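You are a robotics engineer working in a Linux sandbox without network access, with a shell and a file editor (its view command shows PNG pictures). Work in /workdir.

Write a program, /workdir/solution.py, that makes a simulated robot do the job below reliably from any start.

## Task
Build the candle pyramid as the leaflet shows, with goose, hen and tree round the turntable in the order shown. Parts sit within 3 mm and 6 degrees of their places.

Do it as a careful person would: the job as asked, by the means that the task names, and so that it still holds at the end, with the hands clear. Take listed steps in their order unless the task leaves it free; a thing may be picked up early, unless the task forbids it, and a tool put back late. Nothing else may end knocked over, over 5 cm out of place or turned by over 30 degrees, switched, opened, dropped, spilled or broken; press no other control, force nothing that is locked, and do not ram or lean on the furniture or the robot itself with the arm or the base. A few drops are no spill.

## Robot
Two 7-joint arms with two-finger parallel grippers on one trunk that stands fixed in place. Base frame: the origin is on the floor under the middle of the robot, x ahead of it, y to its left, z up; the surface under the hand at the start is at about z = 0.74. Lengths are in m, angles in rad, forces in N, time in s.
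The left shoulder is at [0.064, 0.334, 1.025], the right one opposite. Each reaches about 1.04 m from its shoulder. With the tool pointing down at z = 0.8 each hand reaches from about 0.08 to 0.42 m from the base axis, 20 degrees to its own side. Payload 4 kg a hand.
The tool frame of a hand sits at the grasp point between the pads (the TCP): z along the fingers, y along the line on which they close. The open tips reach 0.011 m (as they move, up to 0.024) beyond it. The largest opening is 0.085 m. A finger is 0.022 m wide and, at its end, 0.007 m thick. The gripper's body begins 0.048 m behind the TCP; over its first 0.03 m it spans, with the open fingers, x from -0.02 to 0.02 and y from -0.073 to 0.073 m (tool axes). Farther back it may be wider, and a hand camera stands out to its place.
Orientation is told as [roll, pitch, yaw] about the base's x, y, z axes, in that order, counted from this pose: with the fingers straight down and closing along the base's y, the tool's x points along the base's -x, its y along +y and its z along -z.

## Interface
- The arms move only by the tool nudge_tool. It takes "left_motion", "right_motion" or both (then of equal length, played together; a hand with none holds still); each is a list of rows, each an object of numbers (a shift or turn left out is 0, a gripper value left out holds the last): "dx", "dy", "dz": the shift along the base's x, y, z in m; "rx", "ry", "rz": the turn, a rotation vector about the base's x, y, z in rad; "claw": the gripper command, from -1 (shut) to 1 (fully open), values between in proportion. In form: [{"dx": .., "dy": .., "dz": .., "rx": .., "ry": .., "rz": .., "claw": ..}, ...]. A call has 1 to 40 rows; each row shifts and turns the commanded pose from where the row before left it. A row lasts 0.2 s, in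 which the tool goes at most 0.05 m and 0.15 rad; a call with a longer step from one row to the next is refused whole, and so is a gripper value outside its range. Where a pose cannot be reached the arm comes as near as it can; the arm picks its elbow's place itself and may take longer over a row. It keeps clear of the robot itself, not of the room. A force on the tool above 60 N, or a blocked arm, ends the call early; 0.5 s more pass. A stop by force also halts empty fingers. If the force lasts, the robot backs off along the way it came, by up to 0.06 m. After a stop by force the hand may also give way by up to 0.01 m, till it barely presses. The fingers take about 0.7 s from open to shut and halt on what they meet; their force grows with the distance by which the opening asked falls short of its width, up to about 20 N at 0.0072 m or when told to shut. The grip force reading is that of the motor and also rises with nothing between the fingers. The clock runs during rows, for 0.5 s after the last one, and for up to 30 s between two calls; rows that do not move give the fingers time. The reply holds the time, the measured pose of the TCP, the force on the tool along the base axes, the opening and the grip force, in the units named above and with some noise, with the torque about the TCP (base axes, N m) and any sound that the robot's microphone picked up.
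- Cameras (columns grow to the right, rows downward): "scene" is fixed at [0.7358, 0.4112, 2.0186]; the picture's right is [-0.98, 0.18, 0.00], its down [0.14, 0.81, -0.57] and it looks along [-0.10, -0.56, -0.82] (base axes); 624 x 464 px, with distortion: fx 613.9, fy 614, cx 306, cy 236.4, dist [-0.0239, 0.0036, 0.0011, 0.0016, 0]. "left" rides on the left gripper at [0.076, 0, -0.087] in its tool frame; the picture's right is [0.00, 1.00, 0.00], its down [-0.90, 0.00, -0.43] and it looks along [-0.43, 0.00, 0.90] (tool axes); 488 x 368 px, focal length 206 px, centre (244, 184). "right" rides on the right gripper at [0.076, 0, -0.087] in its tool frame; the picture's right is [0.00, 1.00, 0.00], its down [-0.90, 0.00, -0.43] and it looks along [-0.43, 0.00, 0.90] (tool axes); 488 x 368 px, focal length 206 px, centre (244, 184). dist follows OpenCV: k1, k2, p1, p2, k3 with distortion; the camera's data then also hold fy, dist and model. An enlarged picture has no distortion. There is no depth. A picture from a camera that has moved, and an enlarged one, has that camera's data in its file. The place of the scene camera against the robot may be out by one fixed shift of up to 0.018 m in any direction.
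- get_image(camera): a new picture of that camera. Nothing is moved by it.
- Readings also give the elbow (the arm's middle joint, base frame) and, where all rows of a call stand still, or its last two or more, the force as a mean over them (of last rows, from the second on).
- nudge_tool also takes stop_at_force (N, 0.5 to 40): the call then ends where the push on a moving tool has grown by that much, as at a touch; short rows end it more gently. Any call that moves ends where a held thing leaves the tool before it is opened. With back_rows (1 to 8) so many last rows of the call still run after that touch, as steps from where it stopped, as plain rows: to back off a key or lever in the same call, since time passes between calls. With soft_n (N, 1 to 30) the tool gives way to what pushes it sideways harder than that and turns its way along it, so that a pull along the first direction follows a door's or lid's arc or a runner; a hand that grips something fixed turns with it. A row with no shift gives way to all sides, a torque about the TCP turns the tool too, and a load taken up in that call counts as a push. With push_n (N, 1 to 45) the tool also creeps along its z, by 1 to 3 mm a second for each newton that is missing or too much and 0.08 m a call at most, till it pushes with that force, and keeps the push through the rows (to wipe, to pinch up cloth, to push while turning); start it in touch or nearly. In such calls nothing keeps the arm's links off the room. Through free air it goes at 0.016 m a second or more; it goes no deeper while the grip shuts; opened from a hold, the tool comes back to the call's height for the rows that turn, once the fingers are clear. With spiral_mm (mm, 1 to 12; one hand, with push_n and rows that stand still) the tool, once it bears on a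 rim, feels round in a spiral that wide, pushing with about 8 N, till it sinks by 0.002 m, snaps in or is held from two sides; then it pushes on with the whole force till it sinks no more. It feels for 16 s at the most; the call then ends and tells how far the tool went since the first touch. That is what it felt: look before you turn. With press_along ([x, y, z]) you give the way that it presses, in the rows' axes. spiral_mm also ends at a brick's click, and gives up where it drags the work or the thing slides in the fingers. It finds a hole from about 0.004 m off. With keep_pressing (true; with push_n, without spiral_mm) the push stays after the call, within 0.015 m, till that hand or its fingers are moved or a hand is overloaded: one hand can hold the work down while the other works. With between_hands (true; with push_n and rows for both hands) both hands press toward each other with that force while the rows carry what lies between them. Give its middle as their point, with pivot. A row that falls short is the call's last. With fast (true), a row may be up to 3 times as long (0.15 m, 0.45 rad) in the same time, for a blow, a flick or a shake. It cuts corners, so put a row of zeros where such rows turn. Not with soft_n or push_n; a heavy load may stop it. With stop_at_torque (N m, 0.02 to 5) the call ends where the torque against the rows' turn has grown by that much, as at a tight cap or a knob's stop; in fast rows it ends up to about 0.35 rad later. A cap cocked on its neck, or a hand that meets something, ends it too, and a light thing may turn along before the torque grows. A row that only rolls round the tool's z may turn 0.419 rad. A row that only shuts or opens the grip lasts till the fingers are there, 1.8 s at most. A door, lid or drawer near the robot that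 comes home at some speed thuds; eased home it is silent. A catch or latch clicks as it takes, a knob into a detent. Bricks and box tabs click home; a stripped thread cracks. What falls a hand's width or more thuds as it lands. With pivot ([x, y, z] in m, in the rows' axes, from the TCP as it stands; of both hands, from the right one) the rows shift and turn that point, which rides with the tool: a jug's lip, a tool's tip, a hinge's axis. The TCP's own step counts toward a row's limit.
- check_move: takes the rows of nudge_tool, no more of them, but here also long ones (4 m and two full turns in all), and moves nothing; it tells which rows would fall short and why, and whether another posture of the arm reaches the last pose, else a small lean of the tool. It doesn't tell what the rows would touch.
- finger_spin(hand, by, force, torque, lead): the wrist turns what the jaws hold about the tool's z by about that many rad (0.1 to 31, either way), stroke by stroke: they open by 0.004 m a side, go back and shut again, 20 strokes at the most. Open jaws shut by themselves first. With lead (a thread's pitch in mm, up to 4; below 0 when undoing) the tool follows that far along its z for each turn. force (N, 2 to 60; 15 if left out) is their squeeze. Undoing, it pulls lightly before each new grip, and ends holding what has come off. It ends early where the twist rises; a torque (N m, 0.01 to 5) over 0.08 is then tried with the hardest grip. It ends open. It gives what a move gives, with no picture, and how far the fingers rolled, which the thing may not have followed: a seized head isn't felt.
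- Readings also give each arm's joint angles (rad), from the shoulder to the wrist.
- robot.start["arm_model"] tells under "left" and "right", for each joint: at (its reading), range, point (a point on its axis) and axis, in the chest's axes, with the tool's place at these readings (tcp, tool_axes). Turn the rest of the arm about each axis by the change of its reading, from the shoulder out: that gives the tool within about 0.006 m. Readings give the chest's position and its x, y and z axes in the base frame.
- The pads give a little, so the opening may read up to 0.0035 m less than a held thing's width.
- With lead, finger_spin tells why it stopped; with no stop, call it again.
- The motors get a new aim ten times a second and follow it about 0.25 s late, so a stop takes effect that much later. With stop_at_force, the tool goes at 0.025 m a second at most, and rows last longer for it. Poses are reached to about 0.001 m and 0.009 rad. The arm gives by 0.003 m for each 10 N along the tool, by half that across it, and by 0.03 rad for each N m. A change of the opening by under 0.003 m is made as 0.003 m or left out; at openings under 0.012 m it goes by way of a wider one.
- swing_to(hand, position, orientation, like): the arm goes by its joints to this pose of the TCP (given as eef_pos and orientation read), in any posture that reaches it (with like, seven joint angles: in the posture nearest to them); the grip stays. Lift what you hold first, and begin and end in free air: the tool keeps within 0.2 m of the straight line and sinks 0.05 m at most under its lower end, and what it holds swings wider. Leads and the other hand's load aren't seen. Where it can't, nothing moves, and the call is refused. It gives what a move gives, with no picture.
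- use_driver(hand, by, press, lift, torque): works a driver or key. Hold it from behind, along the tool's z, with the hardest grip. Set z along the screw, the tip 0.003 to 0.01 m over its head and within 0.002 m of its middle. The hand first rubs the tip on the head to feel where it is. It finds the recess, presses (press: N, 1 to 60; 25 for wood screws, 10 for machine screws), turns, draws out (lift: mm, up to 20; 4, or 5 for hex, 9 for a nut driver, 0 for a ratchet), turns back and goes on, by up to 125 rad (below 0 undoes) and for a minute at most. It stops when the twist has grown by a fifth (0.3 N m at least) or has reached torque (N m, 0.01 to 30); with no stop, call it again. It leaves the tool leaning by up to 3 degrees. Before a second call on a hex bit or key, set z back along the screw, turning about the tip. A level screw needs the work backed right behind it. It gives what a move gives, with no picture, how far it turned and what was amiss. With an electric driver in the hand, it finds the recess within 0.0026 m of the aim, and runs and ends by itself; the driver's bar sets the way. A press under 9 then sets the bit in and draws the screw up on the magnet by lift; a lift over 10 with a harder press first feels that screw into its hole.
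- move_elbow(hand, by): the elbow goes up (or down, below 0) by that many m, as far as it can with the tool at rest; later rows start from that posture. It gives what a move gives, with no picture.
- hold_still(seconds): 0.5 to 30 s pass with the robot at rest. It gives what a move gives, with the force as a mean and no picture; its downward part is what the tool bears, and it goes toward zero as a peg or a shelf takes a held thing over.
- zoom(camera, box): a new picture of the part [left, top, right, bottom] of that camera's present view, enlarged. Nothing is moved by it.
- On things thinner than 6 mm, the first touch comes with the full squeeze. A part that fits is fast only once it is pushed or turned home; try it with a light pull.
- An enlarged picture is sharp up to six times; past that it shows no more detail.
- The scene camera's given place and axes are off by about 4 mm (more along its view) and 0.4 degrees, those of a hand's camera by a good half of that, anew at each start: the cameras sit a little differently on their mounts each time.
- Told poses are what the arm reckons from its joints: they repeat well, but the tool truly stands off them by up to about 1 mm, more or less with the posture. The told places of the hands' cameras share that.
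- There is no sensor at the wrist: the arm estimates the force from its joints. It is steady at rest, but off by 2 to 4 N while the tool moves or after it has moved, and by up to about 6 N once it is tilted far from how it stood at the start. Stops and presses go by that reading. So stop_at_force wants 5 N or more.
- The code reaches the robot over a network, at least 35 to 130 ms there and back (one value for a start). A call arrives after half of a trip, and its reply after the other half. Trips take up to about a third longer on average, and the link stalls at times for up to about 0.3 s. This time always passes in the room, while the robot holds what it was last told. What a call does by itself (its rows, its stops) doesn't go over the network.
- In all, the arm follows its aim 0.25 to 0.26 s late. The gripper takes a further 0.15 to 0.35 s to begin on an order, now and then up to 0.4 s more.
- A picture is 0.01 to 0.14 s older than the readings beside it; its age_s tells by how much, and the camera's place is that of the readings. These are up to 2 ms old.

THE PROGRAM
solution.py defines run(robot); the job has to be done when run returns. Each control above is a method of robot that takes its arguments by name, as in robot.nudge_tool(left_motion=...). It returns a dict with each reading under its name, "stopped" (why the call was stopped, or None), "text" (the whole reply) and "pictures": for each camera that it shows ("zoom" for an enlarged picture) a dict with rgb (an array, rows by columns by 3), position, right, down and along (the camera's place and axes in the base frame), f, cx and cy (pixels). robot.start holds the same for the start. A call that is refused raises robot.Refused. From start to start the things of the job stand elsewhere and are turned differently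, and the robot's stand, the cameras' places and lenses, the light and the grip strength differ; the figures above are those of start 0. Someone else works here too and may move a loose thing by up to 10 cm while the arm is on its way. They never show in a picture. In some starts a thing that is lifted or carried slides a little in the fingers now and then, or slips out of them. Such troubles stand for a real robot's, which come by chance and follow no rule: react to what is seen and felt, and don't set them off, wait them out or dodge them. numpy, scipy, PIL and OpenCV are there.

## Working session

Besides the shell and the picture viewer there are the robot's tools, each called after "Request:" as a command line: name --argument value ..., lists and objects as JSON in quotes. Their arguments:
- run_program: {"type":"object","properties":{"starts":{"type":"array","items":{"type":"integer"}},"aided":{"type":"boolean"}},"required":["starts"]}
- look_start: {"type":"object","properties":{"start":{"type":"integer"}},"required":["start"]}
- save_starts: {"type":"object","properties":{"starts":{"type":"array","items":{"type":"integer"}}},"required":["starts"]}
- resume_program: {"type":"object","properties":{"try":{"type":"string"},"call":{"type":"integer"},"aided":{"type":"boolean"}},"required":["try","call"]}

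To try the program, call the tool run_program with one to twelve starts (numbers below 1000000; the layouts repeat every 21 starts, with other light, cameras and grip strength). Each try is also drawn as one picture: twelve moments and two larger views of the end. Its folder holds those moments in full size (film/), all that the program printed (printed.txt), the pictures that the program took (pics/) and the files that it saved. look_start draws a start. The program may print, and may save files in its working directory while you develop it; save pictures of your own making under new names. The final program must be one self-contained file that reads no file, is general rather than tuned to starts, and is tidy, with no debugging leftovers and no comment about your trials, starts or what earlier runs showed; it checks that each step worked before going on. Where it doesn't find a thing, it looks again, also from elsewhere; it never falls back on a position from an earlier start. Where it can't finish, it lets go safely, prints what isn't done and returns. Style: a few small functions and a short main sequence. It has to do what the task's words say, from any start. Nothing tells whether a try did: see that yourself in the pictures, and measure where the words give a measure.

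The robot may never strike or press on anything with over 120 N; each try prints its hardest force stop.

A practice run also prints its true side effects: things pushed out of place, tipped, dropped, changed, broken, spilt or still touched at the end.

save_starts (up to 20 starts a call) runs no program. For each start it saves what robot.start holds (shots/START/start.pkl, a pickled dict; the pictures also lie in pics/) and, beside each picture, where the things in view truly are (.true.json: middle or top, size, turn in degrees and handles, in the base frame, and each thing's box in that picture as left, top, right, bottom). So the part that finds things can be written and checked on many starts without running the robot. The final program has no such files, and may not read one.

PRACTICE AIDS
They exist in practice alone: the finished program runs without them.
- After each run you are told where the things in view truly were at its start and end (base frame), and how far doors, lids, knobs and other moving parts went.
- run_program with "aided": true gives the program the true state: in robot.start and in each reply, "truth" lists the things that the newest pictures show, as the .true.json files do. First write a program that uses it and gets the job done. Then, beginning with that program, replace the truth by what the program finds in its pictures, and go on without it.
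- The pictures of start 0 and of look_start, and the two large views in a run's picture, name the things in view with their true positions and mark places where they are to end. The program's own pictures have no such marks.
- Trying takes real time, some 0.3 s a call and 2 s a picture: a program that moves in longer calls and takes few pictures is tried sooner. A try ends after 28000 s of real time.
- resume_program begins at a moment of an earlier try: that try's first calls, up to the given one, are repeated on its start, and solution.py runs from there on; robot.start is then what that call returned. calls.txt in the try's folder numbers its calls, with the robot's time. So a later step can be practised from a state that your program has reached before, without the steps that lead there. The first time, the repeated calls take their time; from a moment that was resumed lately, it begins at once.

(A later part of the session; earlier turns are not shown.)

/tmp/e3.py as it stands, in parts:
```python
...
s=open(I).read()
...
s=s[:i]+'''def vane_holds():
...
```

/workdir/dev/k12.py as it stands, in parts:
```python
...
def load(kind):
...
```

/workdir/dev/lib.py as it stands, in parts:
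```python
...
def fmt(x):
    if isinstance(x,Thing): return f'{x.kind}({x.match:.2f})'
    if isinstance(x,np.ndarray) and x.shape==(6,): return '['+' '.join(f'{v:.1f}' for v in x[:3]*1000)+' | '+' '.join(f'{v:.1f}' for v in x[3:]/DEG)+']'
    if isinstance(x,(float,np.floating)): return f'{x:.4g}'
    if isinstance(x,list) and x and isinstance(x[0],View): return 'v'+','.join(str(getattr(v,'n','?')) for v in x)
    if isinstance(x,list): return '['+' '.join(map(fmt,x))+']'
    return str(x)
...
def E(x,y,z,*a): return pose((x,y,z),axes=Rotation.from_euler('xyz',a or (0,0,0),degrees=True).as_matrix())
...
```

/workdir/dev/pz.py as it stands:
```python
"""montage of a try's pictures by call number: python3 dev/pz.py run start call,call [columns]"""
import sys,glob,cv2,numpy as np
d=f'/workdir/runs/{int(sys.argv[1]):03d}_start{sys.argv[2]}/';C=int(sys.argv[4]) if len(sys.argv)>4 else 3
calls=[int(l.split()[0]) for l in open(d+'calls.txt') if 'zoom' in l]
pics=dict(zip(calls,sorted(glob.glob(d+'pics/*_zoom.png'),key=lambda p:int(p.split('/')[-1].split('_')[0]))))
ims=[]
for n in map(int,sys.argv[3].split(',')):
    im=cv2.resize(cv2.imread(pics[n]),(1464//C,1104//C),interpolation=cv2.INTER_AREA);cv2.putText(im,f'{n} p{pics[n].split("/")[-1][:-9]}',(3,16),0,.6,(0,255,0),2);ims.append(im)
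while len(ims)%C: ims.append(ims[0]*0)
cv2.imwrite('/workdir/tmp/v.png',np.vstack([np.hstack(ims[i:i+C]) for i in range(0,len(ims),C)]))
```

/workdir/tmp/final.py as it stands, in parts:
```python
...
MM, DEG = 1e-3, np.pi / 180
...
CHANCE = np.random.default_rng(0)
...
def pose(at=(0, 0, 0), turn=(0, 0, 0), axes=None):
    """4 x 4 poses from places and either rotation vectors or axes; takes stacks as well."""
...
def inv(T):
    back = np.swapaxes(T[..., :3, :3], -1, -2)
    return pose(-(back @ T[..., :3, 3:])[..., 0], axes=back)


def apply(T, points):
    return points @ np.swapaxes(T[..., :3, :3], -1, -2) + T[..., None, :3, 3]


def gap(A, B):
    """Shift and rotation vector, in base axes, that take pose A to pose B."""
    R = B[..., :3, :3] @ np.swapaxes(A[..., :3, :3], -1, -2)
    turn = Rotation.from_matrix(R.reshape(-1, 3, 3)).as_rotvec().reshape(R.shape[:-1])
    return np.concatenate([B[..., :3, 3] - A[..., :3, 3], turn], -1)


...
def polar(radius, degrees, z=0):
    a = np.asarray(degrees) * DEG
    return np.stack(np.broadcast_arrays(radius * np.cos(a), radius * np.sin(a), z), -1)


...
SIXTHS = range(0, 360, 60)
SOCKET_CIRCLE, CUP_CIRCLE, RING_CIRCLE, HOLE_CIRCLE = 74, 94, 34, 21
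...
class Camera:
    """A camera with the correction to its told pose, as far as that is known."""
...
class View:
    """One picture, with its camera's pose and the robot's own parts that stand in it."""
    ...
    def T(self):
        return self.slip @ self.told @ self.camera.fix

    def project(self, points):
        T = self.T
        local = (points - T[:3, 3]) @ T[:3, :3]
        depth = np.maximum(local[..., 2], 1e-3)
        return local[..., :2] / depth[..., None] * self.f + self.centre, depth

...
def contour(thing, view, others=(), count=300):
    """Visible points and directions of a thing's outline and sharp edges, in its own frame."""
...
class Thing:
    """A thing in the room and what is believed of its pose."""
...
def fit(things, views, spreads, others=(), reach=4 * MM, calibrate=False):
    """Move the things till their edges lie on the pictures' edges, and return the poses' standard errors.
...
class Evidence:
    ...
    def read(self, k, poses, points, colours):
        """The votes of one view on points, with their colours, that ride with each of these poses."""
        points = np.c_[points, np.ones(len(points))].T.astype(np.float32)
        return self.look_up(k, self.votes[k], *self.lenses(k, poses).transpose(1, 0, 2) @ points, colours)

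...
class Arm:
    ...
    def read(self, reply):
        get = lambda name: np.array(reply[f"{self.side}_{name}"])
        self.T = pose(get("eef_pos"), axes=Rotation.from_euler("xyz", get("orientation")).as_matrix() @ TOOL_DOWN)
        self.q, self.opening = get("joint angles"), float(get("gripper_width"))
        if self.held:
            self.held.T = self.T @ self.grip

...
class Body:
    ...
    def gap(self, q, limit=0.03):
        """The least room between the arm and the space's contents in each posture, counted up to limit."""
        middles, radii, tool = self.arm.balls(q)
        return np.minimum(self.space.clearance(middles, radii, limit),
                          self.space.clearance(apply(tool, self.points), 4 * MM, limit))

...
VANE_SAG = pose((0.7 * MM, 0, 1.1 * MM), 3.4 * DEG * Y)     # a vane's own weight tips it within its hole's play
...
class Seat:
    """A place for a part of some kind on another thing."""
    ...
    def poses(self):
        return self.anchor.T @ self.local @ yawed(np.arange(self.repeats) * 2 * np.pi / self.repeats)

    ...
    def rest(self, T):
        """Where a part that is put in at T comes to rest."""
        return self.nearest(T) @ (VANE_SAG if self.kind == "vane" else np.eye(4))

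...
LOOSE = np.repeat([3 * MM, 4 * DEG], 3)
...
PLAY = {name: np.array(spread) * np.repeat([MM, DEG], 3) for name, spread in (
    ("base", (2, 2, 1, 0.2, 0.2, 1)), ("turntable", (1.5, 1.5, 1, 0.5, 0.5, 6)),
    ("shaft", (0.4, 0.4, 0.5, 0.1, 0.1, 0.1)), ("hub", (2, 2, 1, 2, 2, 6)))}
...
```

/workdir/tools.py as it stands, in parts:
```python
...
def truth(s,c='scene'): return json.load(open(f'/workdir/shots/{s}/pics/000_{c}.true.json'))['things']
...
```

View /workdir/tmp/v.png

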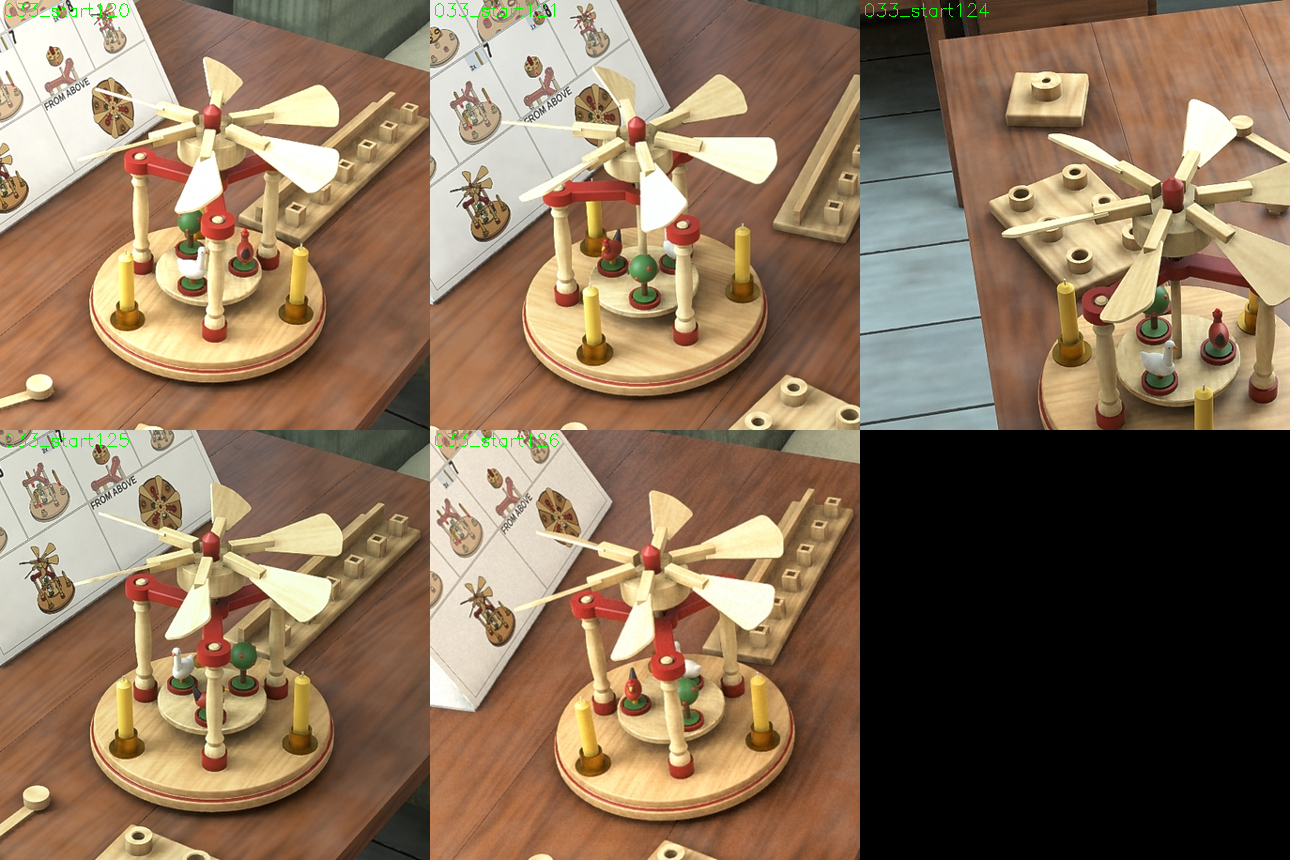

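```bash
cd /workdir; export OPENBLAS_NUM_THREADS=1; awk 'NR>=470' runs/032_start118/calls.txt | awk '{c=substr($4,1,1); if(c!=p){printf " %s:%s",$1,c}else{printf "%s",c}; p=c}'; echo; sed -n '1,149p' src/l_survey.py | grep -n "def \|takes" ; cat dev/lib.py | head -60
```

```text
 470:zz 472:n 473:zzz 476:nnn 479:zzz 482:n 483:s 484:zz 486:nnnn 490:zz 492:ss 494:zzz 497:n 498:zzz 501:n 502:zz 504:nnn 507:zzz 510:n 511:ss 513:zz 515:nnnn 519:zz 521:ss 523:zzz 526:n 527:zzz 530:n 531:zz 533:nnn 536:zzz 539:n 540:sss 543:nnnnnnn 550:zz 552:n 553:ss 555:zz 557:nnnn 561:zz 563:ss 565:zz 567:n 568:zz 570:n 571:zz 573:nnn 576:zzz 579:n 580:s 581:nnnnnnn 588:zz 590:n 591:ss 593:zz 595:nnnn 599:zz 601:ss 603:zz 605:n 606:zz 608:n 609:zz 611:nnn 614:zz 616:n 617:ss 619:zz 621:nnnnn 626:ssss 630:zzz 633:nnnnnn 639:ssss 643:zz 645:n 646:zzz 649:n 650:zzz 653:nnn 656:zzz 659:n 660:ss 662:zz 664:nnnnn 669:ssssssss 677:zzz 680:nnnnnn 686:sssssss 693:zzz 696:sss 699:zzz 702:n 703:zzz 706:n 707:zzz 710:nnn 713:zzz 716:ss 718:zzzzz
10:def missing(rig):
14:def look_from(rig, arm, target, side, elevation=58, distance=0.46):
22:def inspect(rig, places, sides=(40, -40)):
36:def patches(points, radius, strays=0):
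46:def spots(rig, views):
53:def fill_slots(rig, holder, views):
66:def likeness(rig, thing, views):
72:def fill_seats(rig, views):
84:            thing.seat = seat if seat.takes(thing, 1.4) else None
88:def take_stock(rig, views, centre, radius):
90:    def add(kind, sure):
112:def search(rig, views, places, radius):
124:def align_scene(base, view):
133:def find_base(rig):
"""dev loader: exec all src files into the caller's namespace"""
import glob,sys,pickle,time
sys.path.insert(0,'/workdir')
from tools import load,truth,save,montage
for _f in sorted(glob.glob('/workdir/src/*.py')): exec(compile(open(_f).read(),_f,'exec'))
np.set_printoptions(precision=4,suppress=True,linewidth=170)
KIND={'pyramid base':'base','turned column':'column','pyramid candle':'candle','pyramid turntable':'turntable','wooden goose':'goose','wooden hen':'hen','wooden apple tree':'tree','pyramid yoke':'yoke','vane hub':'hub','pyramid vane':'vane'}
def rough_things(tr):
    out=[]
    for t in tr:
        k=KIND[t['name']];sh=SHAPES[k];T=pose(t['centre'],Z*t['yaw']*DEG)
        mid=sh.middle*[0,0,1] if k in('goose','hen') else sh.middle
        out.append(Thing(k,T@pose(-mid)))
    return out
class Rec:
    """wraps the robot: records calls and zoom pictures"""
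    def __init__(s,robot): s.r=robot;s.start=robot.start;s.Refused=robot.Refused;s.log=[];s.tag='';s.last=robot.start
    def __getattr__(s,n):
        def f(**k):
            t0=time.time()
            try: r=getattr(s.r,n)(**k)
            except s.r.Refused as e: s.log.append((n,k,{'refused':str(e)},s.tag,0));raise
            s.log.append((n,k,r,s.tag,time.time()-t0))
            if 'clock' in r and 'left_eef_pos' in r: s.last=r
            return r
        return f
    def dump(s): pickle.dump((s.start,s.log),open('log.pkl','wb'))
def fmt(x):
    if isinstance(x,Thing): return f'{x.kind}({x.match:.2f})'
    if isinstance(x,np.ndarray) and x.shape==(6,): return '['+' '.join(f'{v:.1f}' for v in x[:3]*1000)+' | '+' '.join(f'{v:.1f}' for v in x[3:]/DEG)+']'
    if isinstance(x,(float,np.floating)): return f'{x:.4g}'
    if isinstance(x,list) and x and isinstance(x[0],View): return 'v'+','.join(str(getattr(v,'n','?')) for v in x)
    if isinstance(x,list): return '['+' '.join(map(fmt,x))+']'
    return str(x)
class DevRig(Rig):
    """prints notes, numbers the views and keeps the believed world at each note"""
    def __init__(s,robot): Rig.__init__(s,robot);s.nv=0;s.notes=[];s.out=open('notes.txt','w');s.t0=time.process_time()
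    def snap(s,*a,**k):
        v=Rig.snap(s,*a,**k);v.n=s.nv;s.nv+=1;return v
    def note(s,*a):
        r=s.robot;line=f"{len(getattr(r,'log',()))} t={getattr(r,'last',{}).get('clock',0):.0f} c={time.process_time()-s.t0:.0f} "+' '.join(map(fmt,a));s.out.write(line+'\n');s.out.flush()
        vs=next((x for x in a if isinstance(x,list) and x and isinstance(x[0],View)),[])
        s.notes.append(dict(line=line,clock=getattr(r,'last',{}).get('clock',0),seats=[t.seat and (s.things.index(t.seat.anchor),t.seat.local) for t in s.things],hands=[(a.held and s.things.index(a.held),a.grip,a.width,a.aim) for a in s.arms],views=[v.n for v in vs],things=[(t.kind,t.T.copy()) for t in s.things],focus=[s.things.index(x) for x in a if isinstance(x,Thing) and x in s.things],table=(s.table.height,s.table.sides),fix={c.name:c.fix for c in [x.camera for x in s.arms]+[s.scene]}))
    def dump(s): s.robot.dump();pickle.dump(s.notes,open('notes.pkl','wb'))
def E(x,y,z,*a): return pose((x,y,z),axes=Rotation.from_euler('xyz',a or (0,0,0),degrees=True).as_matrix())
def world2():
    W=[('base',E(.7006,.1316,.74,0,0,-90)),('turntable',E(.5522,.5329,.7406,-18.07,-9.02,46.9)@pose(3*MM*Z)),('yoke',E(.7999,.4666,.7473,-3.78,-6.54,-124.75)),
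     ('goose',E(.5462,.1027,.74,0,0,131.3)),('hen',E(.534,.045,.74,0,0,37.7)),('tree',E(.6065,-.3096,.74)),('hub',E(.6005,-.4068,.74,0,0,78.7)),
     ('stand',E(.6391,.3448,.74)),('rack',E(.7002,-.1952,.74)),('block',E(.5991,.5226,.74,0,0,3.7)),('tripod',E(.7837,.3712,.74,0,0,32.2)),('leaflet',E(.9415,.088,.74))]
    W+=[('column',E(.6697,y,.7546)) for y in(.2897,.3447,.4)]+[('candle',E(.6092,y,.7537)) for y in(.29,.345,.4)]
    W+=[('vane',E(.7005,y,.7736,-3.2,0,0)) for y in(-.0576,-.1126,-.2226)]+[('vane',E(.8982,-.0398,.7521,-64.6,0,-100.8)),('vane',E(.6104,-.1311,.752,-64,0,50.8)),('vane',E(.5281,-.1701,.752,-64,0,79.4))]
    return [Thing(k,T) for k,T in W]

class Fake:
    """kinematics only"""
    class Refused(Exception): pass
    def __init__(s,start): s.start=start;s.arms={k:Arm(start,k) for k in('left','right')};s.clock=0
    def reply(s):
        r={'stopped':None,'clock':s.clock}
        for k,a in s.arms.items():
```

```bash
cd /workdir; export OPENBLAS_NUM_THREADS=1; python3 dev/pz.py 32 118 503,508,509,532,537,538,572,577,578,610,614,615,652,657,658,709 4; cat tools.py | head -50; sed -n 1,60p src/d_view.py
```

```text
import pickle,cv2,numpy as np,json
def load(s): return pickle.load(open(f'/workdir/shots/{s}/start.pkl','rb'))
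def truth(s,c='scene'): return json.load(open(f'/workdir/shots/{s}/pics/000_{c}.true.json'))['things']
def save(n,rgb): cv2.imwrite(n,rgb[...,::-1])
def montage(ims,cols):
    h=max(i.shape[0] for i in ims);w=max(i.shape[1] for i in ims)
    rows=(len(ims)+cols-1)//cols
    M=np.zeros((rows*h,cols*w,3),np.uint8)
    for k,i in enumerate(ims): M[k//cols*h:k//cols*h+i.shape[0],k%cols*w:k%cols*w+i.shape[1]]=i
    return M


# ---------------------------------------------------------------- pictures

class Camera:
    """A camera with the correction to its told pose, as far as that is known."""

    def __init__(self, name, shift, turn):
        self.name, self.fix = name, np.eye(4)
        self.spread = np.repeat([shift, turn], 3)


class View:
    """One picture, with its camera's pose and the robot's own parts that stand in it."""

    def __init__(self, picture, camera, body=None, enlarged=False):
        self.rgb, self.camera, self.body, self.enlarged = picture["rgb"], camera, body, enlarged
        axes = np.array([picture[k] for k in ("right", "down", "along")]).T
        self.told = pose(picture["position"], axes=Rotation.from_matrix(axes).as_matrix())
        self.f, self.centre = picture["f"], np.array([picture["cx"], picture["cy"]]) - PIXEL_ORIGIN
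        self.size = np.array(self.rgb.shape[1::-1])
        self.slip, self.votes = np.eye(4), None

    @property
    def T(self):
        return self.slip @ self.told @ self.camera.fix

    def project(self, points):
        T = self.T
        local = (points - T[:3, 3]) @ T[:3, :3]
        depth = np.maximum(local[..., 2], 1e-3)
        return local[..., :2] / depth[..., None] * self.f + self.centre, depth

    def shows(self, pixels, border=2):
        return ((pixels > border) & (pixels < self.size - 1 - border)).all(-1)

    def smooth(self, sigma):
        """Log colour, blurred by about sigma pixels."""
        return blurred(self, max(0, round(2 * np.log2(sigma / 0.8))))


@functools.lru_cache(60)
def blurred(view, level):
    return np.log(cv2.GaussianBlur(view.rgb.astype(np.float32), (0, 0), 0.8 * 2 ** (level / 2)) + 90)


def sample(image, pixels):
    flat = np.asarray(pixels, np.float32).reshape(-1, 2)
    padded = np.zeros(((len(flat) // 512 + 1) * 512, 2), np.float32)
    padded[:len(flat)] = flat
    values = cv2.remap(image, padded.reshape(-1, 512, 2), None, cv2.INTER_LINEAR, borderMode=cv2.BORDER_REPLICATE)
    return values.reshape((-1,) + image.shape[2:])[:len(flat)].reshape(pixels.shape[:-1] + image.shape[2:])


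def crossing(eye, points, middles, radii):
    """Which balls (of each set, if there are several) each line from the eye to a point passes through."""
    middles, reach = middles - eye, norm(points - eye)[:, None]
    ahead = unit(points - eye) @ np.swapaxes(middles, -1, -2)
    along = np.clip(ahead, 0, reach)
    return (middles ** 2).sum(-1)[..., None, :] - 2 * along * ahead + along ** 2 < radii ** 2
```

View /workdir/tmp/v.png

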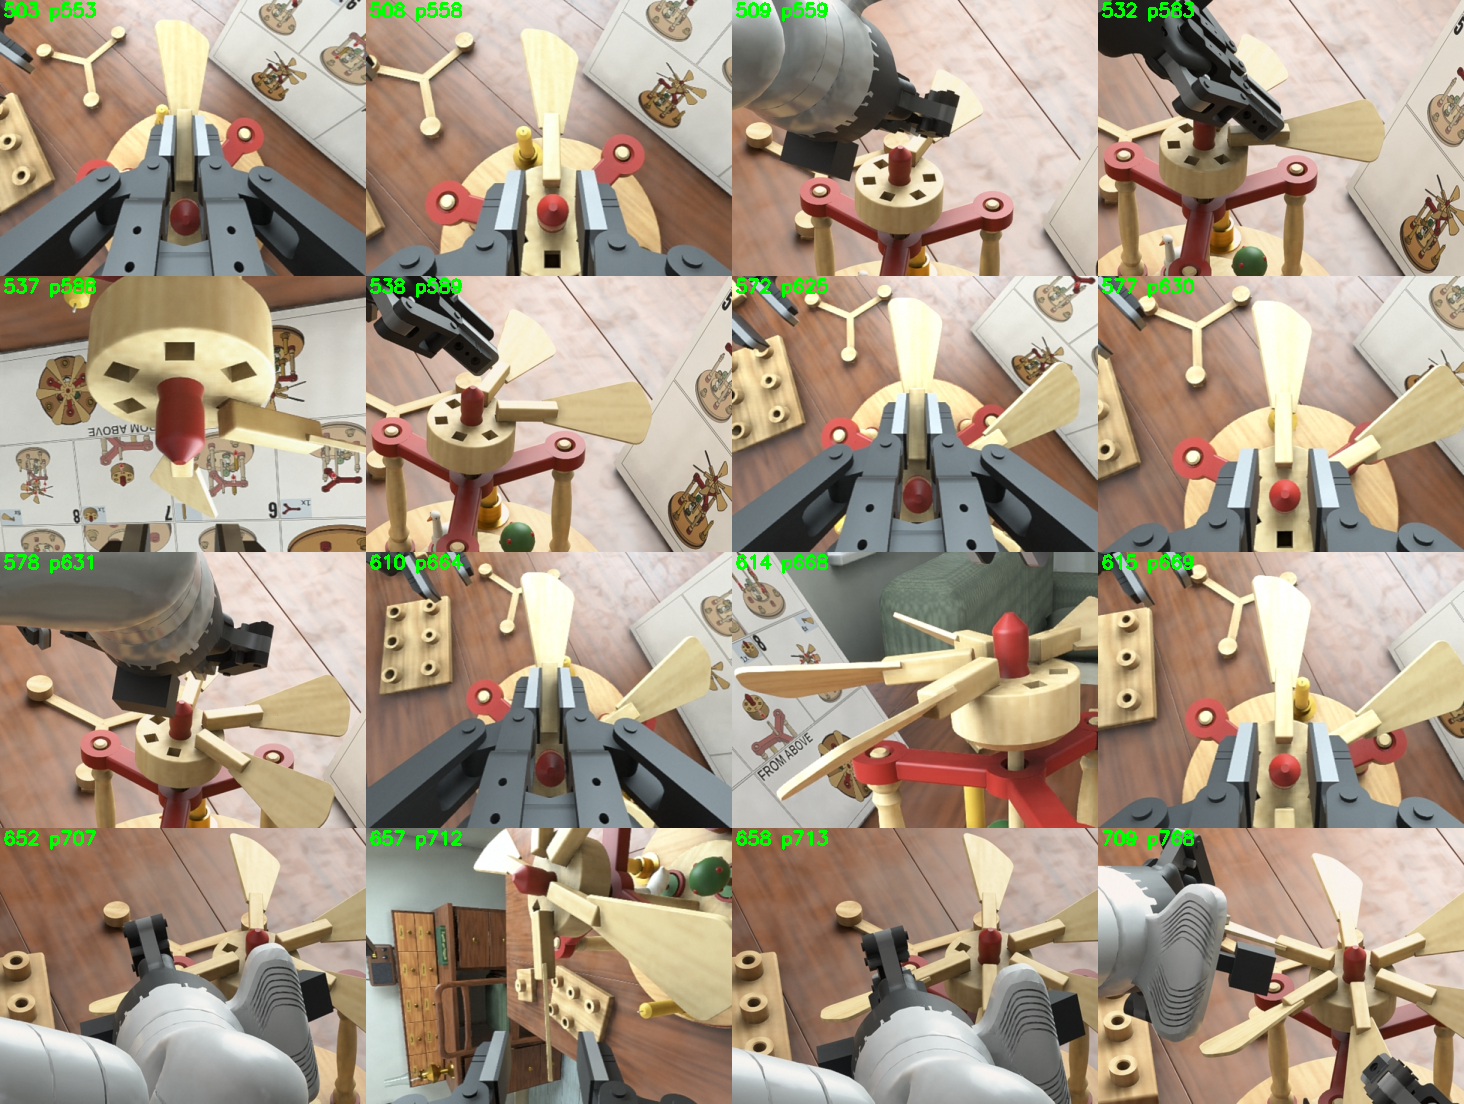

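```bash
cd /workdir; export OPENBLAS_NUM_THREADS=1; cat src/e_fit.py | sed -n 1,94p; cat runs/032_start118/pics/775_zoom.json; ls shots | tr '\n' ' '; python3 -c "
from tools import *
print([ (t['name'],t['centre'],t['yaw']) for t in truth(13) if 'base' in t['name']])"
```

```text
# ---------------------------------------------------------------- fitting shapes to pictures

class Thing:
    """A thing in the room and what is believed of its pose."""

    def __init__(self, kind, T, seat=None):
        self.kind, self.shape, self.T = kind, SHAPES[kind], np.array(T)
        self.match, self.mismatch, self.score = 0.0, 0.0, 0.0
        self.seat, self.failures, self.cramped = seat, 0, None
        self.faith = np.inf     # by how much the pictures favour this pose over its likeness turned end for end


def twist_rows(points, pull, origin):
    return np.c_[pull, np.cross(points - origin, pull)]


def fit(things, views, spreads, others=(), reach=4 * MM, calibrate=False):
    """Move the things till their edges lie on the pictures' edges, and return the poses' standard errors.

    A spread tells how far a pose may be out (three shifts, three turns, base axes). Where several
    views are given each may slip a little, and with calibrate their cameras are corrected too.
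    """
    cameras = list(dict.fromkeys(v.camera for v in views)) if calibrate else []
    slipping = views if len(views) > 1 else []
    items = list(things) + cameras + slipping
    column = {id(item): slice(6 * k, 6 * k + 6) for k, item in enumerate(items)}
    slips = [VIEW_SLIP * (0.4 if calibrate else 1)] * len(slipping)
    prior = np.concatenate(list(spreads) + [c.spread for c in cameras] + slips) ** -2.0
    total, information = np.zeros(len(prior)), np.diag(prior)
    for view in views:
        view.slip = np.eye(4)
    for stage in np.geomspace(reach, 0.7 * MM, 2 + max(1, int(2 * np.log2(reach / MM)))):
        rows, offsets, strengths, scales = [], [], [], []
        for thing, view in itertools.product(things, views):
            edges = contour(thing, view, list(things) + list(others), 150 if stage > 1.5 * MM else 300)
            if len(edges) < 5:
                continue
            points = apply(thing.T, edges[:, :3])
            pixels, normals, pull = edge_normals(view, points, edges[:, 3:] @ thing.T[:3, :3].T)
            span = max(3.0, stage * np.median(norm(pull)))
            J, eye = np.zeros((len(points), len(prior))), view.T
            J[:, column[id(thing)]] = twist_rows(points, pull, thing.T[:3, 3])
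            if slipping:
                J[:, column[id(view)]] = -twist_rows(points, pull, eye[:3, 3])
            if calibrate:
                J[:, column[id(view.camera)]] = -twist_rows(points, pull, eye[:3, 3]) @ np.kron(np.eye(2), eye[:3, :3])
            offset, strength = find_edges(view, pixels, normals, span)
            rows.append(J), offsets.append(offset), strengths.append(strength), scales.append(np.full(len(J), span))
        if not rows:
            break
        J, offsets, strengths, scales = map(np.concatenate, (rows, offsets, strengths, scales))
        step, information = robust_step(J, offsets, strengths, scales, prior, total)
        total += step
        for thing in things:
            thing.T = moved(thing.T, step[column[id(thing)]])
        for view in slipping:
            view.slip = moved(view.T, step[column[id(view)]]) @ inv(view.T) @ view.slip
        for camera in cameras:
            camera.fix = camera.fix @ moved(np.eye(4), step[column[id(camera)]])
    for thing in things:
        thing.match, thing.mismatch = match(thing, views, list(things) + list(others))
    for view in views:
        view.slip = np.eye(4)
    return np.sqrt(np.diag(np.linalg.inv(information)))[:6 * len(things)].reshape(-1, 6)


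def robust_step(J, offsets, strengths, scales, prior, total):
    """Least squares in which each point follows its likeliest edge and strays count for little."""
    step = np.zeros(len(prior))
    trust = strengths / (strengths + 3 * EDGE_FLOOR)
    for width in (0.6, 0.5, 0.4, 0.3, 0.25, 0.2):
        errors = (offsets - (J @ step)[:, None]) / (width * scales[:, None])
        weights = trust / (1 + errors ** 2) ** 2
        pick = np.arange(len(J)), weights.argmax(1)
        weight = weights[pick] / (2 * width * scales) ** 2
        information = (J.T * weight) @ J + np.diag(prior)
        step = np.linalg.solve(information, J.T @ (weight * offsets[pick]) - prior * total)
    return step, information


def match(thing, views, others=(), slack=0.35 * MM):
    """The shares of a thing's visible edges that the pictures bear out and belie; both are low if few are seen."""
    hits = [np.zeros(0, bool)]
    for view in views:
        edges = contour(thing, view, others)
        if len(edges):
            pixels, normals, pull = edge_normals(view, apply(thing.T, edges[:, :3]), edges[:, 3:] @ thing.T[:3, :3].T)
            span = max(1.0, slack * np.median(norm(pull)))
            offsets, strengths = find_edges(view, pixels, normals, 3 * span)
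            hits.append(((abs(offsets) < span) & (strengths > 1.5 * EDGE_FLOOR)).any(1))
    hits = np.concatenate(hits)
    return hits.sum() / (len(hits) + 12), (~hits).sum() / (len(hits) + 12)
{"position": [0.4568, -0.7319, 1.6149], "right": [0.9133, -0.4074, 0.0], "down": [-0.3168, -0.7103, -0.6285], "along": [0.256, 0.574, -0.7778], "f": 2488.0, "cx": 505.7, "cy": 727.4, "age_s": 0.053}0 1 10 11 12 13 14 15 16 17 18 19 2 3 4 5 6 7 8 9 [('pyramid base', [0.767, 0.002, 0.764], -91.0)]
```

```bash
cd /workdir; export OPENBLAS_NUM_THREADS=1; cat > dev/k19.py <<'E'
exec(open('/workdir/dev/lib.py').read())
import json
d='runs/032_start118/pics/'
def V(n):
    j=json.load(open(d+f'{n}_zoom.json'));j['rgb']=cv2.imread(d+f'{n}_zoom.png')[...,::-1].copy()
    return View(j,Camera('c',12*MM,.5*DEG),None,True)
def world(T):
    hub=Thing('hub',T);seats=[Seat('vane',hub,polar(HOLE_CIRCLE,a,28.1),a) for a in SIXTHS]
    return hub,[Thing('vane',s.poses()[0]@VANE_SAG,s) for s in seats]
z=.74+.031+.1483
for group in ([778],[782],[775],[773],[774],[773,774,775],[766],[767],[768],[711],[712],[713],[705],[706]):
    try: vs=[V(n) for n in group]
    except Exception as e: print(group,e);continue
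    best=None
    for k in range(25):
        hub,vanes=world(E(.767,.002,z,0,0,73)@pose(CHANCE.normal(size=3)*[4,4,2]*MM*bool(k),Z*CHANCE.normal()*4*DEG*bool(k)))
        fit([hub],vs,[PLAY['hub']*[3,3,3,1,1,1]],vanes,6*MM)
        if not best or hub.match>best.match: best=hub
    hub,vanes=world(best.T)
    for _ in range(2):
        for v in vanes: fit([v],vs,[LOOSE*[.4,.4,.4,1,1,1]],[hub]+[w for w in vanes if w is not v],6*MM)
    print(group,'hub',round(best.match,2),hub.T[:3,3],round(np.arctan2(hub.T[1,0],hub.T[0,0])/DEG,1))
    for v in vanes: print('    ',round(np.arctan2(v.T[1,0],v.T[0,0])/DEG,1),round(v.match,2),fmt(gap(np.eye(4),inv(v.seat.rest(v.T))@v.T)))
E
python3 dev/k19.py
```

```text
Traceback (most recent call last):
  File "/workdir/dev/k19.py", line 17, in <module>
    fit([hub],vs,[PLAY['hub']*[3,3,3,1,1,1]],vanes,6*MM)
    ~~~^^^^^^^^^^^^^^^^^^^^^^^^^^^^^^^^^^^^^^^^^^^^^^^^^
  File "/workdir/src/e_fit.py", line 37, in fit
    edges = contour(thing, view, list(things) + list(others), 150 if stage > 1.5 * MM else 300)
  File "/workdir/src/d_view.py", line 92, in contour
    edges = edges[in_sight(view.T[:3, 3], apply(thing.T, edges[:, :3]), dict.fromkeys([thing, *others]), view.body)]
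                  ~~~~~~~~^^^^^^^^^^^^^^^^^^^^^^^^^^^^^^^^^^^^^^^^^^^^^^^^^^^^^^^^^^^^^^^^^^^^^^^^^^^^^^^^^^^^^^^^^
  File "/workdir/src/d_view.py", line 65, in in_sight
    hands, middles, radii = body
    ^^^^^^^^^^^^^^^^^^^^^
TypeError: cannot unpack non-iterable NoneType object
```

```bash
cd /workdir; export OPENBLAS_NUM_THREADS=1; sed -i "s/Camera('c',12\*MM,.5\*DEG),None,True/Camera('c',12*MM,.5*DEG),([],np.array([[0,0,-5.]]),np.array([.01])),True/" dev/k19.py; timeout 300 python3 dev/k19.py
```

```text
[778] hub 0.36 [0.7648 0.0049 0.9174] 75.2
     78.0 0.46 [-0.1 2.5 -0.6 | -0.1 -1.0 2.8]
     133.9 0.58 [0.5 2.1 -2.1 | 0.8 -1.5 -1.3]
     -168.0 0.63 [1.2 -2.4 1.7 | -1.4 5.8 -3.2]
     -105.0 0.29 [0.0 0.4 0.1 | -1.2 -0.3 -0.3]
     -45.3 0.22 [0.5 0.6 0.4 | -2.0 -0.4 -0.6]
     18.4 0.74 [-1.4 0.9 -0.3 | 2.9 5.4 3.1]
[782] hub 0.34 [ 0.7679 -0.0003  0.9195] 67.7
     67.8 0.06 [0.1 0.0 0.1 | -0.1 -1.8 0.1]
     131.0 0.31 [1.2 0.8 -0.1 | -0.1 -0.6 3.3]
     -175.7 0.26 [0.4 -0.6 0.4 | 1.2 0.7 -3.3]
     -114.2 0.33 [-0.1 -1.3 0.1 | 3.3 3.0 -1.9]
     -55.5 0.15 [-0.7 -0.2 0.2 | 1.1 -1.7 -3.1]
     9.9 0.27 [-0.1 0.2 0.2 | 2.8 -4.7 2.3]
[775] hub 0.22 [ 0.7762 -0.003   0.9174] 74.0
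     73.7 0.02 [-0.0 0.1 -0.0 | -0.1 -0.2 -0.3]
     135.7 0.26 [0.8 0.2 0.2 | 1.8 -0.0 1.7]
     -166.8 0.14 [-0.4 -0.2 0.4 | 6.8 -0.2 -0.7]
     -106.4 0.2 [0.4 -0.7 -0.5 | -0.1 0.3 -0.4]
     -46.6 0.15 [-0.3 -0.5 -0.4 | 0.7 0.2 -0.6]
     14.6 0.22 [0.4 0.6 0.9 | -1.9 -0.7 0.6]
[773] hub 0.71 [0.7676 0.0023 0.9213] 72.8
     74.1 0.91 [-0.5 -0.2 -0.3 | 0.0 -0.9 1.3]
     132.6 0.76 [-0.4 -0.0 0.1 | -0.4 -1.0 -0.2]
     -166.9 0.2 [-0.3 0.5 0.4 | -0.8 -0.2 0.3]
     -107.5 0.46 [-0.1 0.1 0.2 | -0.5 -0.1 -0.3]
     -47.2 0.0 [0.0 0.0 0.0 | 0.0 0.0 0.0]
     14.0 0.83 [0.0 0.4 0.4 | 2.3 2.5 1.1]
[774] hub 0.73 [0.7656 0.0046 0.9171] 72.4
     73.5 0.78 [-0.7 0.1 0.1 | -3.1 0.9 1.2]
     132.5 0.85 [-0.3 0.1 -0.2 | -0.3 -0.3 0.1]
     -163.8 0.7 [-0.5 0.8 -0.3 | -2.4 -0.0 3.8]
     -106.7 0.83 [-0.0 0.6 0.1 | 1.4 0.8 0.9]
     -47.3 0.83 [0.7 0.2 0.3 | 1.1 -0.2 0.3]
     12.4 0.69 [-0.4 -0.1 0.1 | 2.2 -0.6 0.0]
[773, 774, 775] hub 0.51 [0.7674 0.0025 0.92  ] 74.0
     73.8 0.47 [-0.6 -0.4 0.0 | -0.2 -0.1 -0.2]
     132.3 0.56 [-0.1 -0.0 -0.1 | 0.9 0.2 -1.7]
     -161.7 0.58 [-0.4 -0.5 -0.4 | -0.8 -1.3 4.3]
     -104.1 0.36 [0.1 -1.2 0.4 | -0.9 -0.1 1.8]
     -47.6 0.49 [-0.7 -0.8 -1.1 | 1.6 -0.6 -1.7]
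     14.0 0.45 [-1.1 0.6 -0.5 | 2.8 4.7 -0.2]
[766] hub 0.45 [0.77   0.0049 0.9189] 76.2
     77.2 0.64 [0.3 -0.8 1.6 | 2.5 -2.8 1.1]
     139.3 0.3 [-1.0 0.6 -0.3 | -2.5 -3.5 3.0]
     -161.5 0.6 [-1.0 -0.0 0.7 | -1.7 -4.0 2.3]
     -103.9 0.0 [0.0 0.0 0.0 | 0.0 0.0 0.0]
     -43.8 0.0 [0.0 0.0 0.0 | 0.0 0.0 0.0]
     16.2 0.0 [0.0 0.0 0.0 | 0.0 0.0 0.0]
[767] hub 0.63 [0.7655 0.0039 0.9177] 73.5
     73.5 0.59 [-0.3 -0.2 -0.1 | -0.3 0.5 -0.2]
     133.4 0.35 [-0.0 -0.4 0.6 | 0.9 -0.8 -0.1]
     -163.6 0.79 [-0.9 0.6 -0.1 | -0.2 -1.1 2.9]
     -107.0 0.86 [-0.2 -0.0 -0.3 | 0.0 0.7 -0.4]
     -47.9 0.79 [0.7 -0.3 -0.2 | 1.3 0.4 -1.4]
     12.9 0.69 [-0.5 -0.2 -0.4 | 2.3 0.7 -0.8]
[768] hub 0.22 [ 0.7693 -0.0006  0.9197] 77.2
     81.7 0.23 [0.2 1.2 -0.0 | 3.6 -2.2 4.6]
     138.5 0.32 [-0.3 0.8 -1.1 | 2.2 -1.5 1.4]
     -165.8 0.32 [-0.0 1.0 -0.8 | 7.5 0.7 -3.0]
     -103.0 0.17 [-0.0 0.7 0.2 | -0.2 -2.6 -0.2]
     -43.3 0.01 [-0.2 0.2 0.3 | 0.1 -0.1 -0.3]
     17.2 0.18 [-0.2 1.0 0.8 | -0.8 0.5 0.0]
[711] hub 0.72 [0.7674 0.0061 0.9195] 67.2
     67.3 0.78 [0.1 -0.1 -0.3 | -0.7 -0.3 -0.1]
     128.2 0.16 [-0.3 0.0 0.2 | -0.4 -0.2 1.0]
     -173.2 0.83 [-1.4 -0.8 0.3 | 1.4 -0.6 -0.4]
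     -113.1 0.86 [-0.3 -0.1 -0.4 | 0.1 -0.3 -0.1]
     -53.2 0.6 [0.1 0.4 -0.2 | -1.4 0.7 -0.4]
     7.9 0.61 [0.2 0.4 -0.5 | -0.5 -0.4 0.4]
[712] hub 0.63 [0.7651 0.0063 0.9166] 79.5
     76.5 0.2 [-0.2 -0.3 -0.3 | 1.3 5.2 -3.6]
     140.1 0.23 [0.2 -0.1 0.5 | 1.4 -2.2 0.6]
     -159.8 0.3 [0.1 -0.2 0.4 | -0.2 0.7 0.7]
     -100.8 0.21 [-0.1 0.5 0.2 | 0.1 1.0 -0.1]
     -41.3 0.3 [-0.4 -0.1 0.1 | 0.0 0.2 -0.8]
     19.8 0.05 [-0.3 0.3 0.1 | -0.3 -0.7 0.0]
[713] hub 0.25 [ 0.7751 -0.0034  0.9205] 74.6
     80.1 0.15 [0.0 0.6 -0.0 | 2.4 -2.6 5.6]
     135.5 0.17 [0.0 0.8 -0.9 | -2.9 0.7 1.0]
     -165.6 0.16 [-0.1 0.4 -0.3 | 2.4 -0.2 -0.2]
     -107.4 0.31 [-0.4 -0.2 0.4 | -0.6 2.1 -2.1]
     -42.3 0.18 [-0.2 -0.2 -0.1 | 0.2 -2.8 3.1]
     17.5 0.23 [0.3 0.0 0.2 | -0.2 -2.2 2.9]
[705] hub 0.73 [0.7673 0.0067 0.9196] 68.1
     67.8 0.8 [0.2 -0.3 -0.3 | -0.4 -0.4 -0.5]
     128.3 0.15 [-0.2 -0.1 -0.0 | 0.1 -0.6 0.1]
     -172.2 0.81 [-1.6 -0.6 -0.4 | 1.4 -5.0 -0.4]
     -112.6 0.85 [-0.2 -0.3 -0.4 | 0.2 -0.3 -0.6]
     -52.8 0.57 [-0.0 0.2 -0.3 | -1.5 0.3 -1.0]
     8.8 0.71 [0.0 0.1 -0.3 | -0.1 -0.6 0.4]
[706] hub 0.68 [0.765  0.0063 0.9169] 70.4
     67.4 0.71 [0.1 -0.8 -0.4 | 1.0 -1.3 -3.1]
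     130.5 0.29 [-0.3 -0.3 0.0 | 0.3 1.6 -0.0]
     -170.2 0.57 [-1.3 -1.4 1.3 | -0.5 -0.6 -0.6]
     -111.4 0.65 [0.2 -0.9 -0.1 | -0.0 -1.1 -1.7]
     -52.4 0.66 [-0.3 -0.4 -0.2 | 0.4 1.9 -2.8]
     10.2 0.55 [0.3 -0.5 -0.2 | 0.4 1.6 -0.4]
```

```bash
cd /workdir; export OPENBLAS_NUM_THREADS=1; sed -n '653,712p' runs/032_start118/calls.txt | awk '{printf "%s:%s:%s ",$1,$2,substr($4,1,1)}'; python3 dev/pz.py 32 118 656,657,658,663,679,693,694,695,699,700,701,708 4; sed -n '60,99p' src/h_path.py; grep -n "def backed" -A6 src/*.py; grep -n "^GRIP_PLAY\|^STAND\|^TRAVEL_ROOM\|^GRIP_ROOM\|^HOVER\|^ARMS_ROOM" src/*.py
```

```text
653:958.6:n 654:959.6:n 655:960.7:n 656:960.8:z 657:960.9:z 658:961.0:z 659:964.5:n 660:966.7:s 661:969.8:s 662:969.9:z 663:970.0:z 664:971.2:n 665:972.8:n 666:974.2:n 667:976.4:n 668:977.8:n 669:1002.7:s 670:1006.1:s 671:1007.8:s 672:1009.0:s 673:1012.2:s 674:1014.6:s 675:1016.2:s 676:1017.8:s 677:1017.9:z 678:1018.0:z 679:1018.2:z 680:1019.4:n 681:1021.0:n 682:1022.2:n 683:1023.5:n 684:1024.5:n 685:1025.5:n 686:1032.3:s 687:1036.2:s 688:1037.3:s 689:1046.5:s 690:1049.0:s 691:1052.2:s 692:1054.5:s 693:1054.8:z 694:1055.0:z 695:1055.1:z 696:1059.5:s 697:1060.8:s 698:1061.8:s 699:1062.5:z 700:1062.6:z 701:1062.7:z 702:1066.6:n 703:1066.7:z 704:1066.9:z 705:1067.0:z 706:1071.6:n 707:1071.7:z 708:1071.9:z 709:1072.0:z 710:1074.2:n 711:1075.3:n 712:1076.3:n 
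    def path(self, start, goal):
        """Postures that lead from start to goal by straight swings, or None; loads stay over the table if they can."""
        return self.table and self.route(start, goal, self.table) or self.route(start, goal, Table())

    def route(self, start, goal, table):
        ends, inside = np.array([start, goal]), lambda q: table.margin(self.arm.forward(q)[0][:, :3, 3])
        margins, brink = self.room(ends) - 2 * MM, min(0.11, *inside(ends)) - 0.01

        def free(q):
            need = np.minimum((margins + 0.04 * abs(q[:, None] - ends) @ LEVERS).min(1), TRAVEL_ROOM)
            return ((self.room(q) >= need) & (inside(q) > brink)
                    & (self.arm.slack(q) > min(0.1, *self.arm.slack(ends)) - 0.01))

        def passable(a, b):
            q = np.linspace(a, b, int(abs(b - a) @ LEVERS / 0.025) + 5)
            return all(free(q[k::4]).all() for k in (1, 3, 2, 0))

        if passable(start, goal):
            return [goal]
        nodes, known = ends, {(0, 1): False}
        for _ in range(3):
            fresh = self.waypoints(ends)[0 if nodes is ends else -50:]
            nodes = np.vstack([nodes, fresh[free(fresh)]])
            cost = abs(nodes[:, None] - nodes).max(2) + 0.2 * norm(nodes[:, None] - nodes) + 0.5
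            for _ in range(120):
                for (a, b), ok in known.items():
                    cost[a, b] = cost[b, a] = cost[a, b] if ok else np.inf
                total, before = dijkstra(cost, indices=0, return_predecessors=True)
                if np.isinf(total[1]):
                    break
                stops = [1]
                while stops[0]:
                    stops.insert(0, before[stops[0]])
                for edge in zip(stops, stops[1:]):
                    if not known.setdefault(edge, known.get(edge) or passable(*nodes[list(edge)])):
                        break
                else:
                    return list(nodes[stops[1:]])
        return None
src/i_grasp.py:149:def backed(tool, shares=(0, 0.15, 0.35, 0.65, 1)):
src/i_grasp.py-150-    return tool @ pose(np.outer(shares, -STAND_OFF * Z))
src/i_grasp.py-151-
src/i_grasp.py-152-
src/i_grasp.py-153-class Access:
src/i_grasp.py-154-    """What it costs an arm to get at tool poses (a row of them for each grasp) and to lift from there.
src/i_grasp.py-155-
src/a_math.py:23:TRAVEL_ROOM = 0.02                                  # room kept round the arm and its load on the way
src/a_math.py:24:GRIP_ROOM = 2.2 * MM                                # room kept round the fingers as they take or leave a part
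src/a_math.py:25:GRIP_PLAY = 10 * MM                                 # how much wider than a part the fingers come at it
src/a_math.py:26:STAND_OFF = 0.055                                   # how far back from a part the hand stops to look
src/a_math.py:27:HOVER = 0.022                                       # how far over its seat's mouth a part is first held
src/a_math.py:33:ARMS_ROOM = 0.05                                    # room that an idle arm leaves for the working one
```

View /workdir/tmp/v.png

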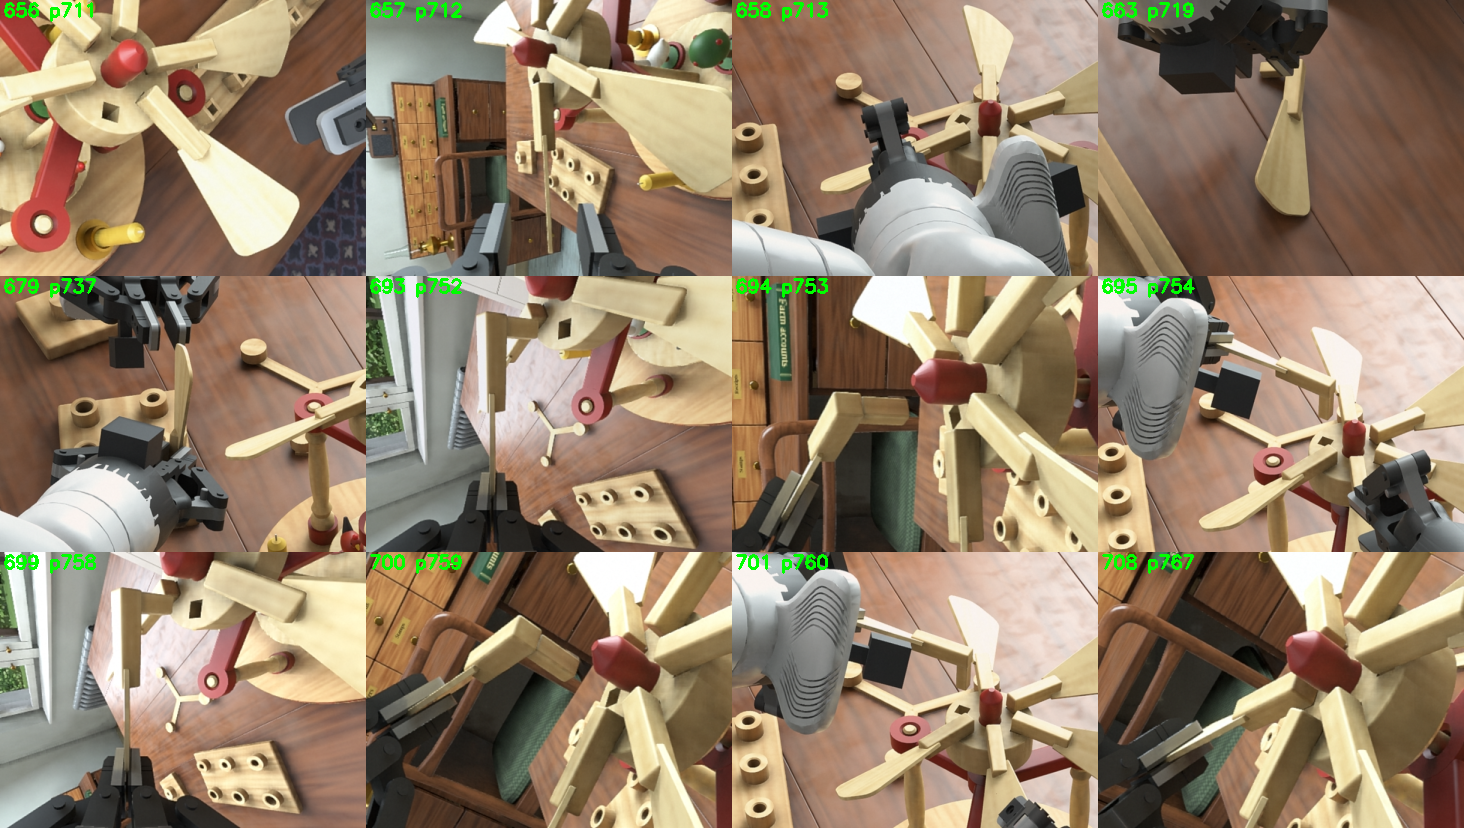

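```bash
cd /workdir; export OPENBLAS_NUM_THREADS=1; cat > dev/k20.py <<'E'
exec(open('/workdir/dev/k19.py').read().split('z=.74')[0])
z=.74+.031+.1483
ims=[]
for n in (713,737,754,760):
    v=V(n);hub,vanes=world(E(.7674,.0055,z,0,0,67.3))
    im=cv2.resize(v.rgb[...,::-1].copy(),None,fx=1.1,fy=1.1,interpolation=cv2.INTER_CUBIC)
    for t in vanes[2:4]+vanes[5:]+[hub]:
        e=contour(t,v,[],400);p=v.project(apply(t.T,e[:,:3]))[0]*1.1
        for x,y in p: cv2.circle(im,(int(x),int(y)),1,(0,255,0),-1)
    cv2.putText(im,str(n),(3,16),0,.6,(0,255,0),2);ims.append(im)
cv2.imwrite('tmp/v.png',np.vstack([np.hstack(ims[:2]),np.hstack(ims[2:])]))
for n in (711,712,718,735,736,752,753):
    j=json.load(open(d+f'{n}_zoom.json'));print(n,j['position'],j['along'],j['right'])
E
python3 dev/k20.py
```

```text
711 [0.7737, 0.1533, 1.1772] [-0.2954, -0.4036, -0.866] [-0.6135, -0.6148, 0.4957]
712 [0.7334, -0.1566, 1.0394] [-0.2389, 0.8438, -0.4805] [0.0232, -0.4898, -0.8716]
718 [0.8329, -0.2858, 0.9162] [0.2416, -0.3954, -0.8862] [0.714, -0.546, 0.4383]
735 [0.6378, 0.2617, 0.8351] [0.0579, -0.8563, 0.5131] [0.9683, -0.077, -0.2376]
736 [0.5482, -0.0016, 0.8432] [0.592, 0.8048, -0.042] [-0.7944, 0.5916, 0.1375]
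752 [0.6804, -0.0293, 1.051] [0.3247, 0.8277, -0.4578] [-0.4667, -0.2807, -0.8387]
753 [0.7976, -0.2278, 1.0575] [-0.4111, 0.8366, -0.3622] [0.0665, -0.3687, -0.9272]
```

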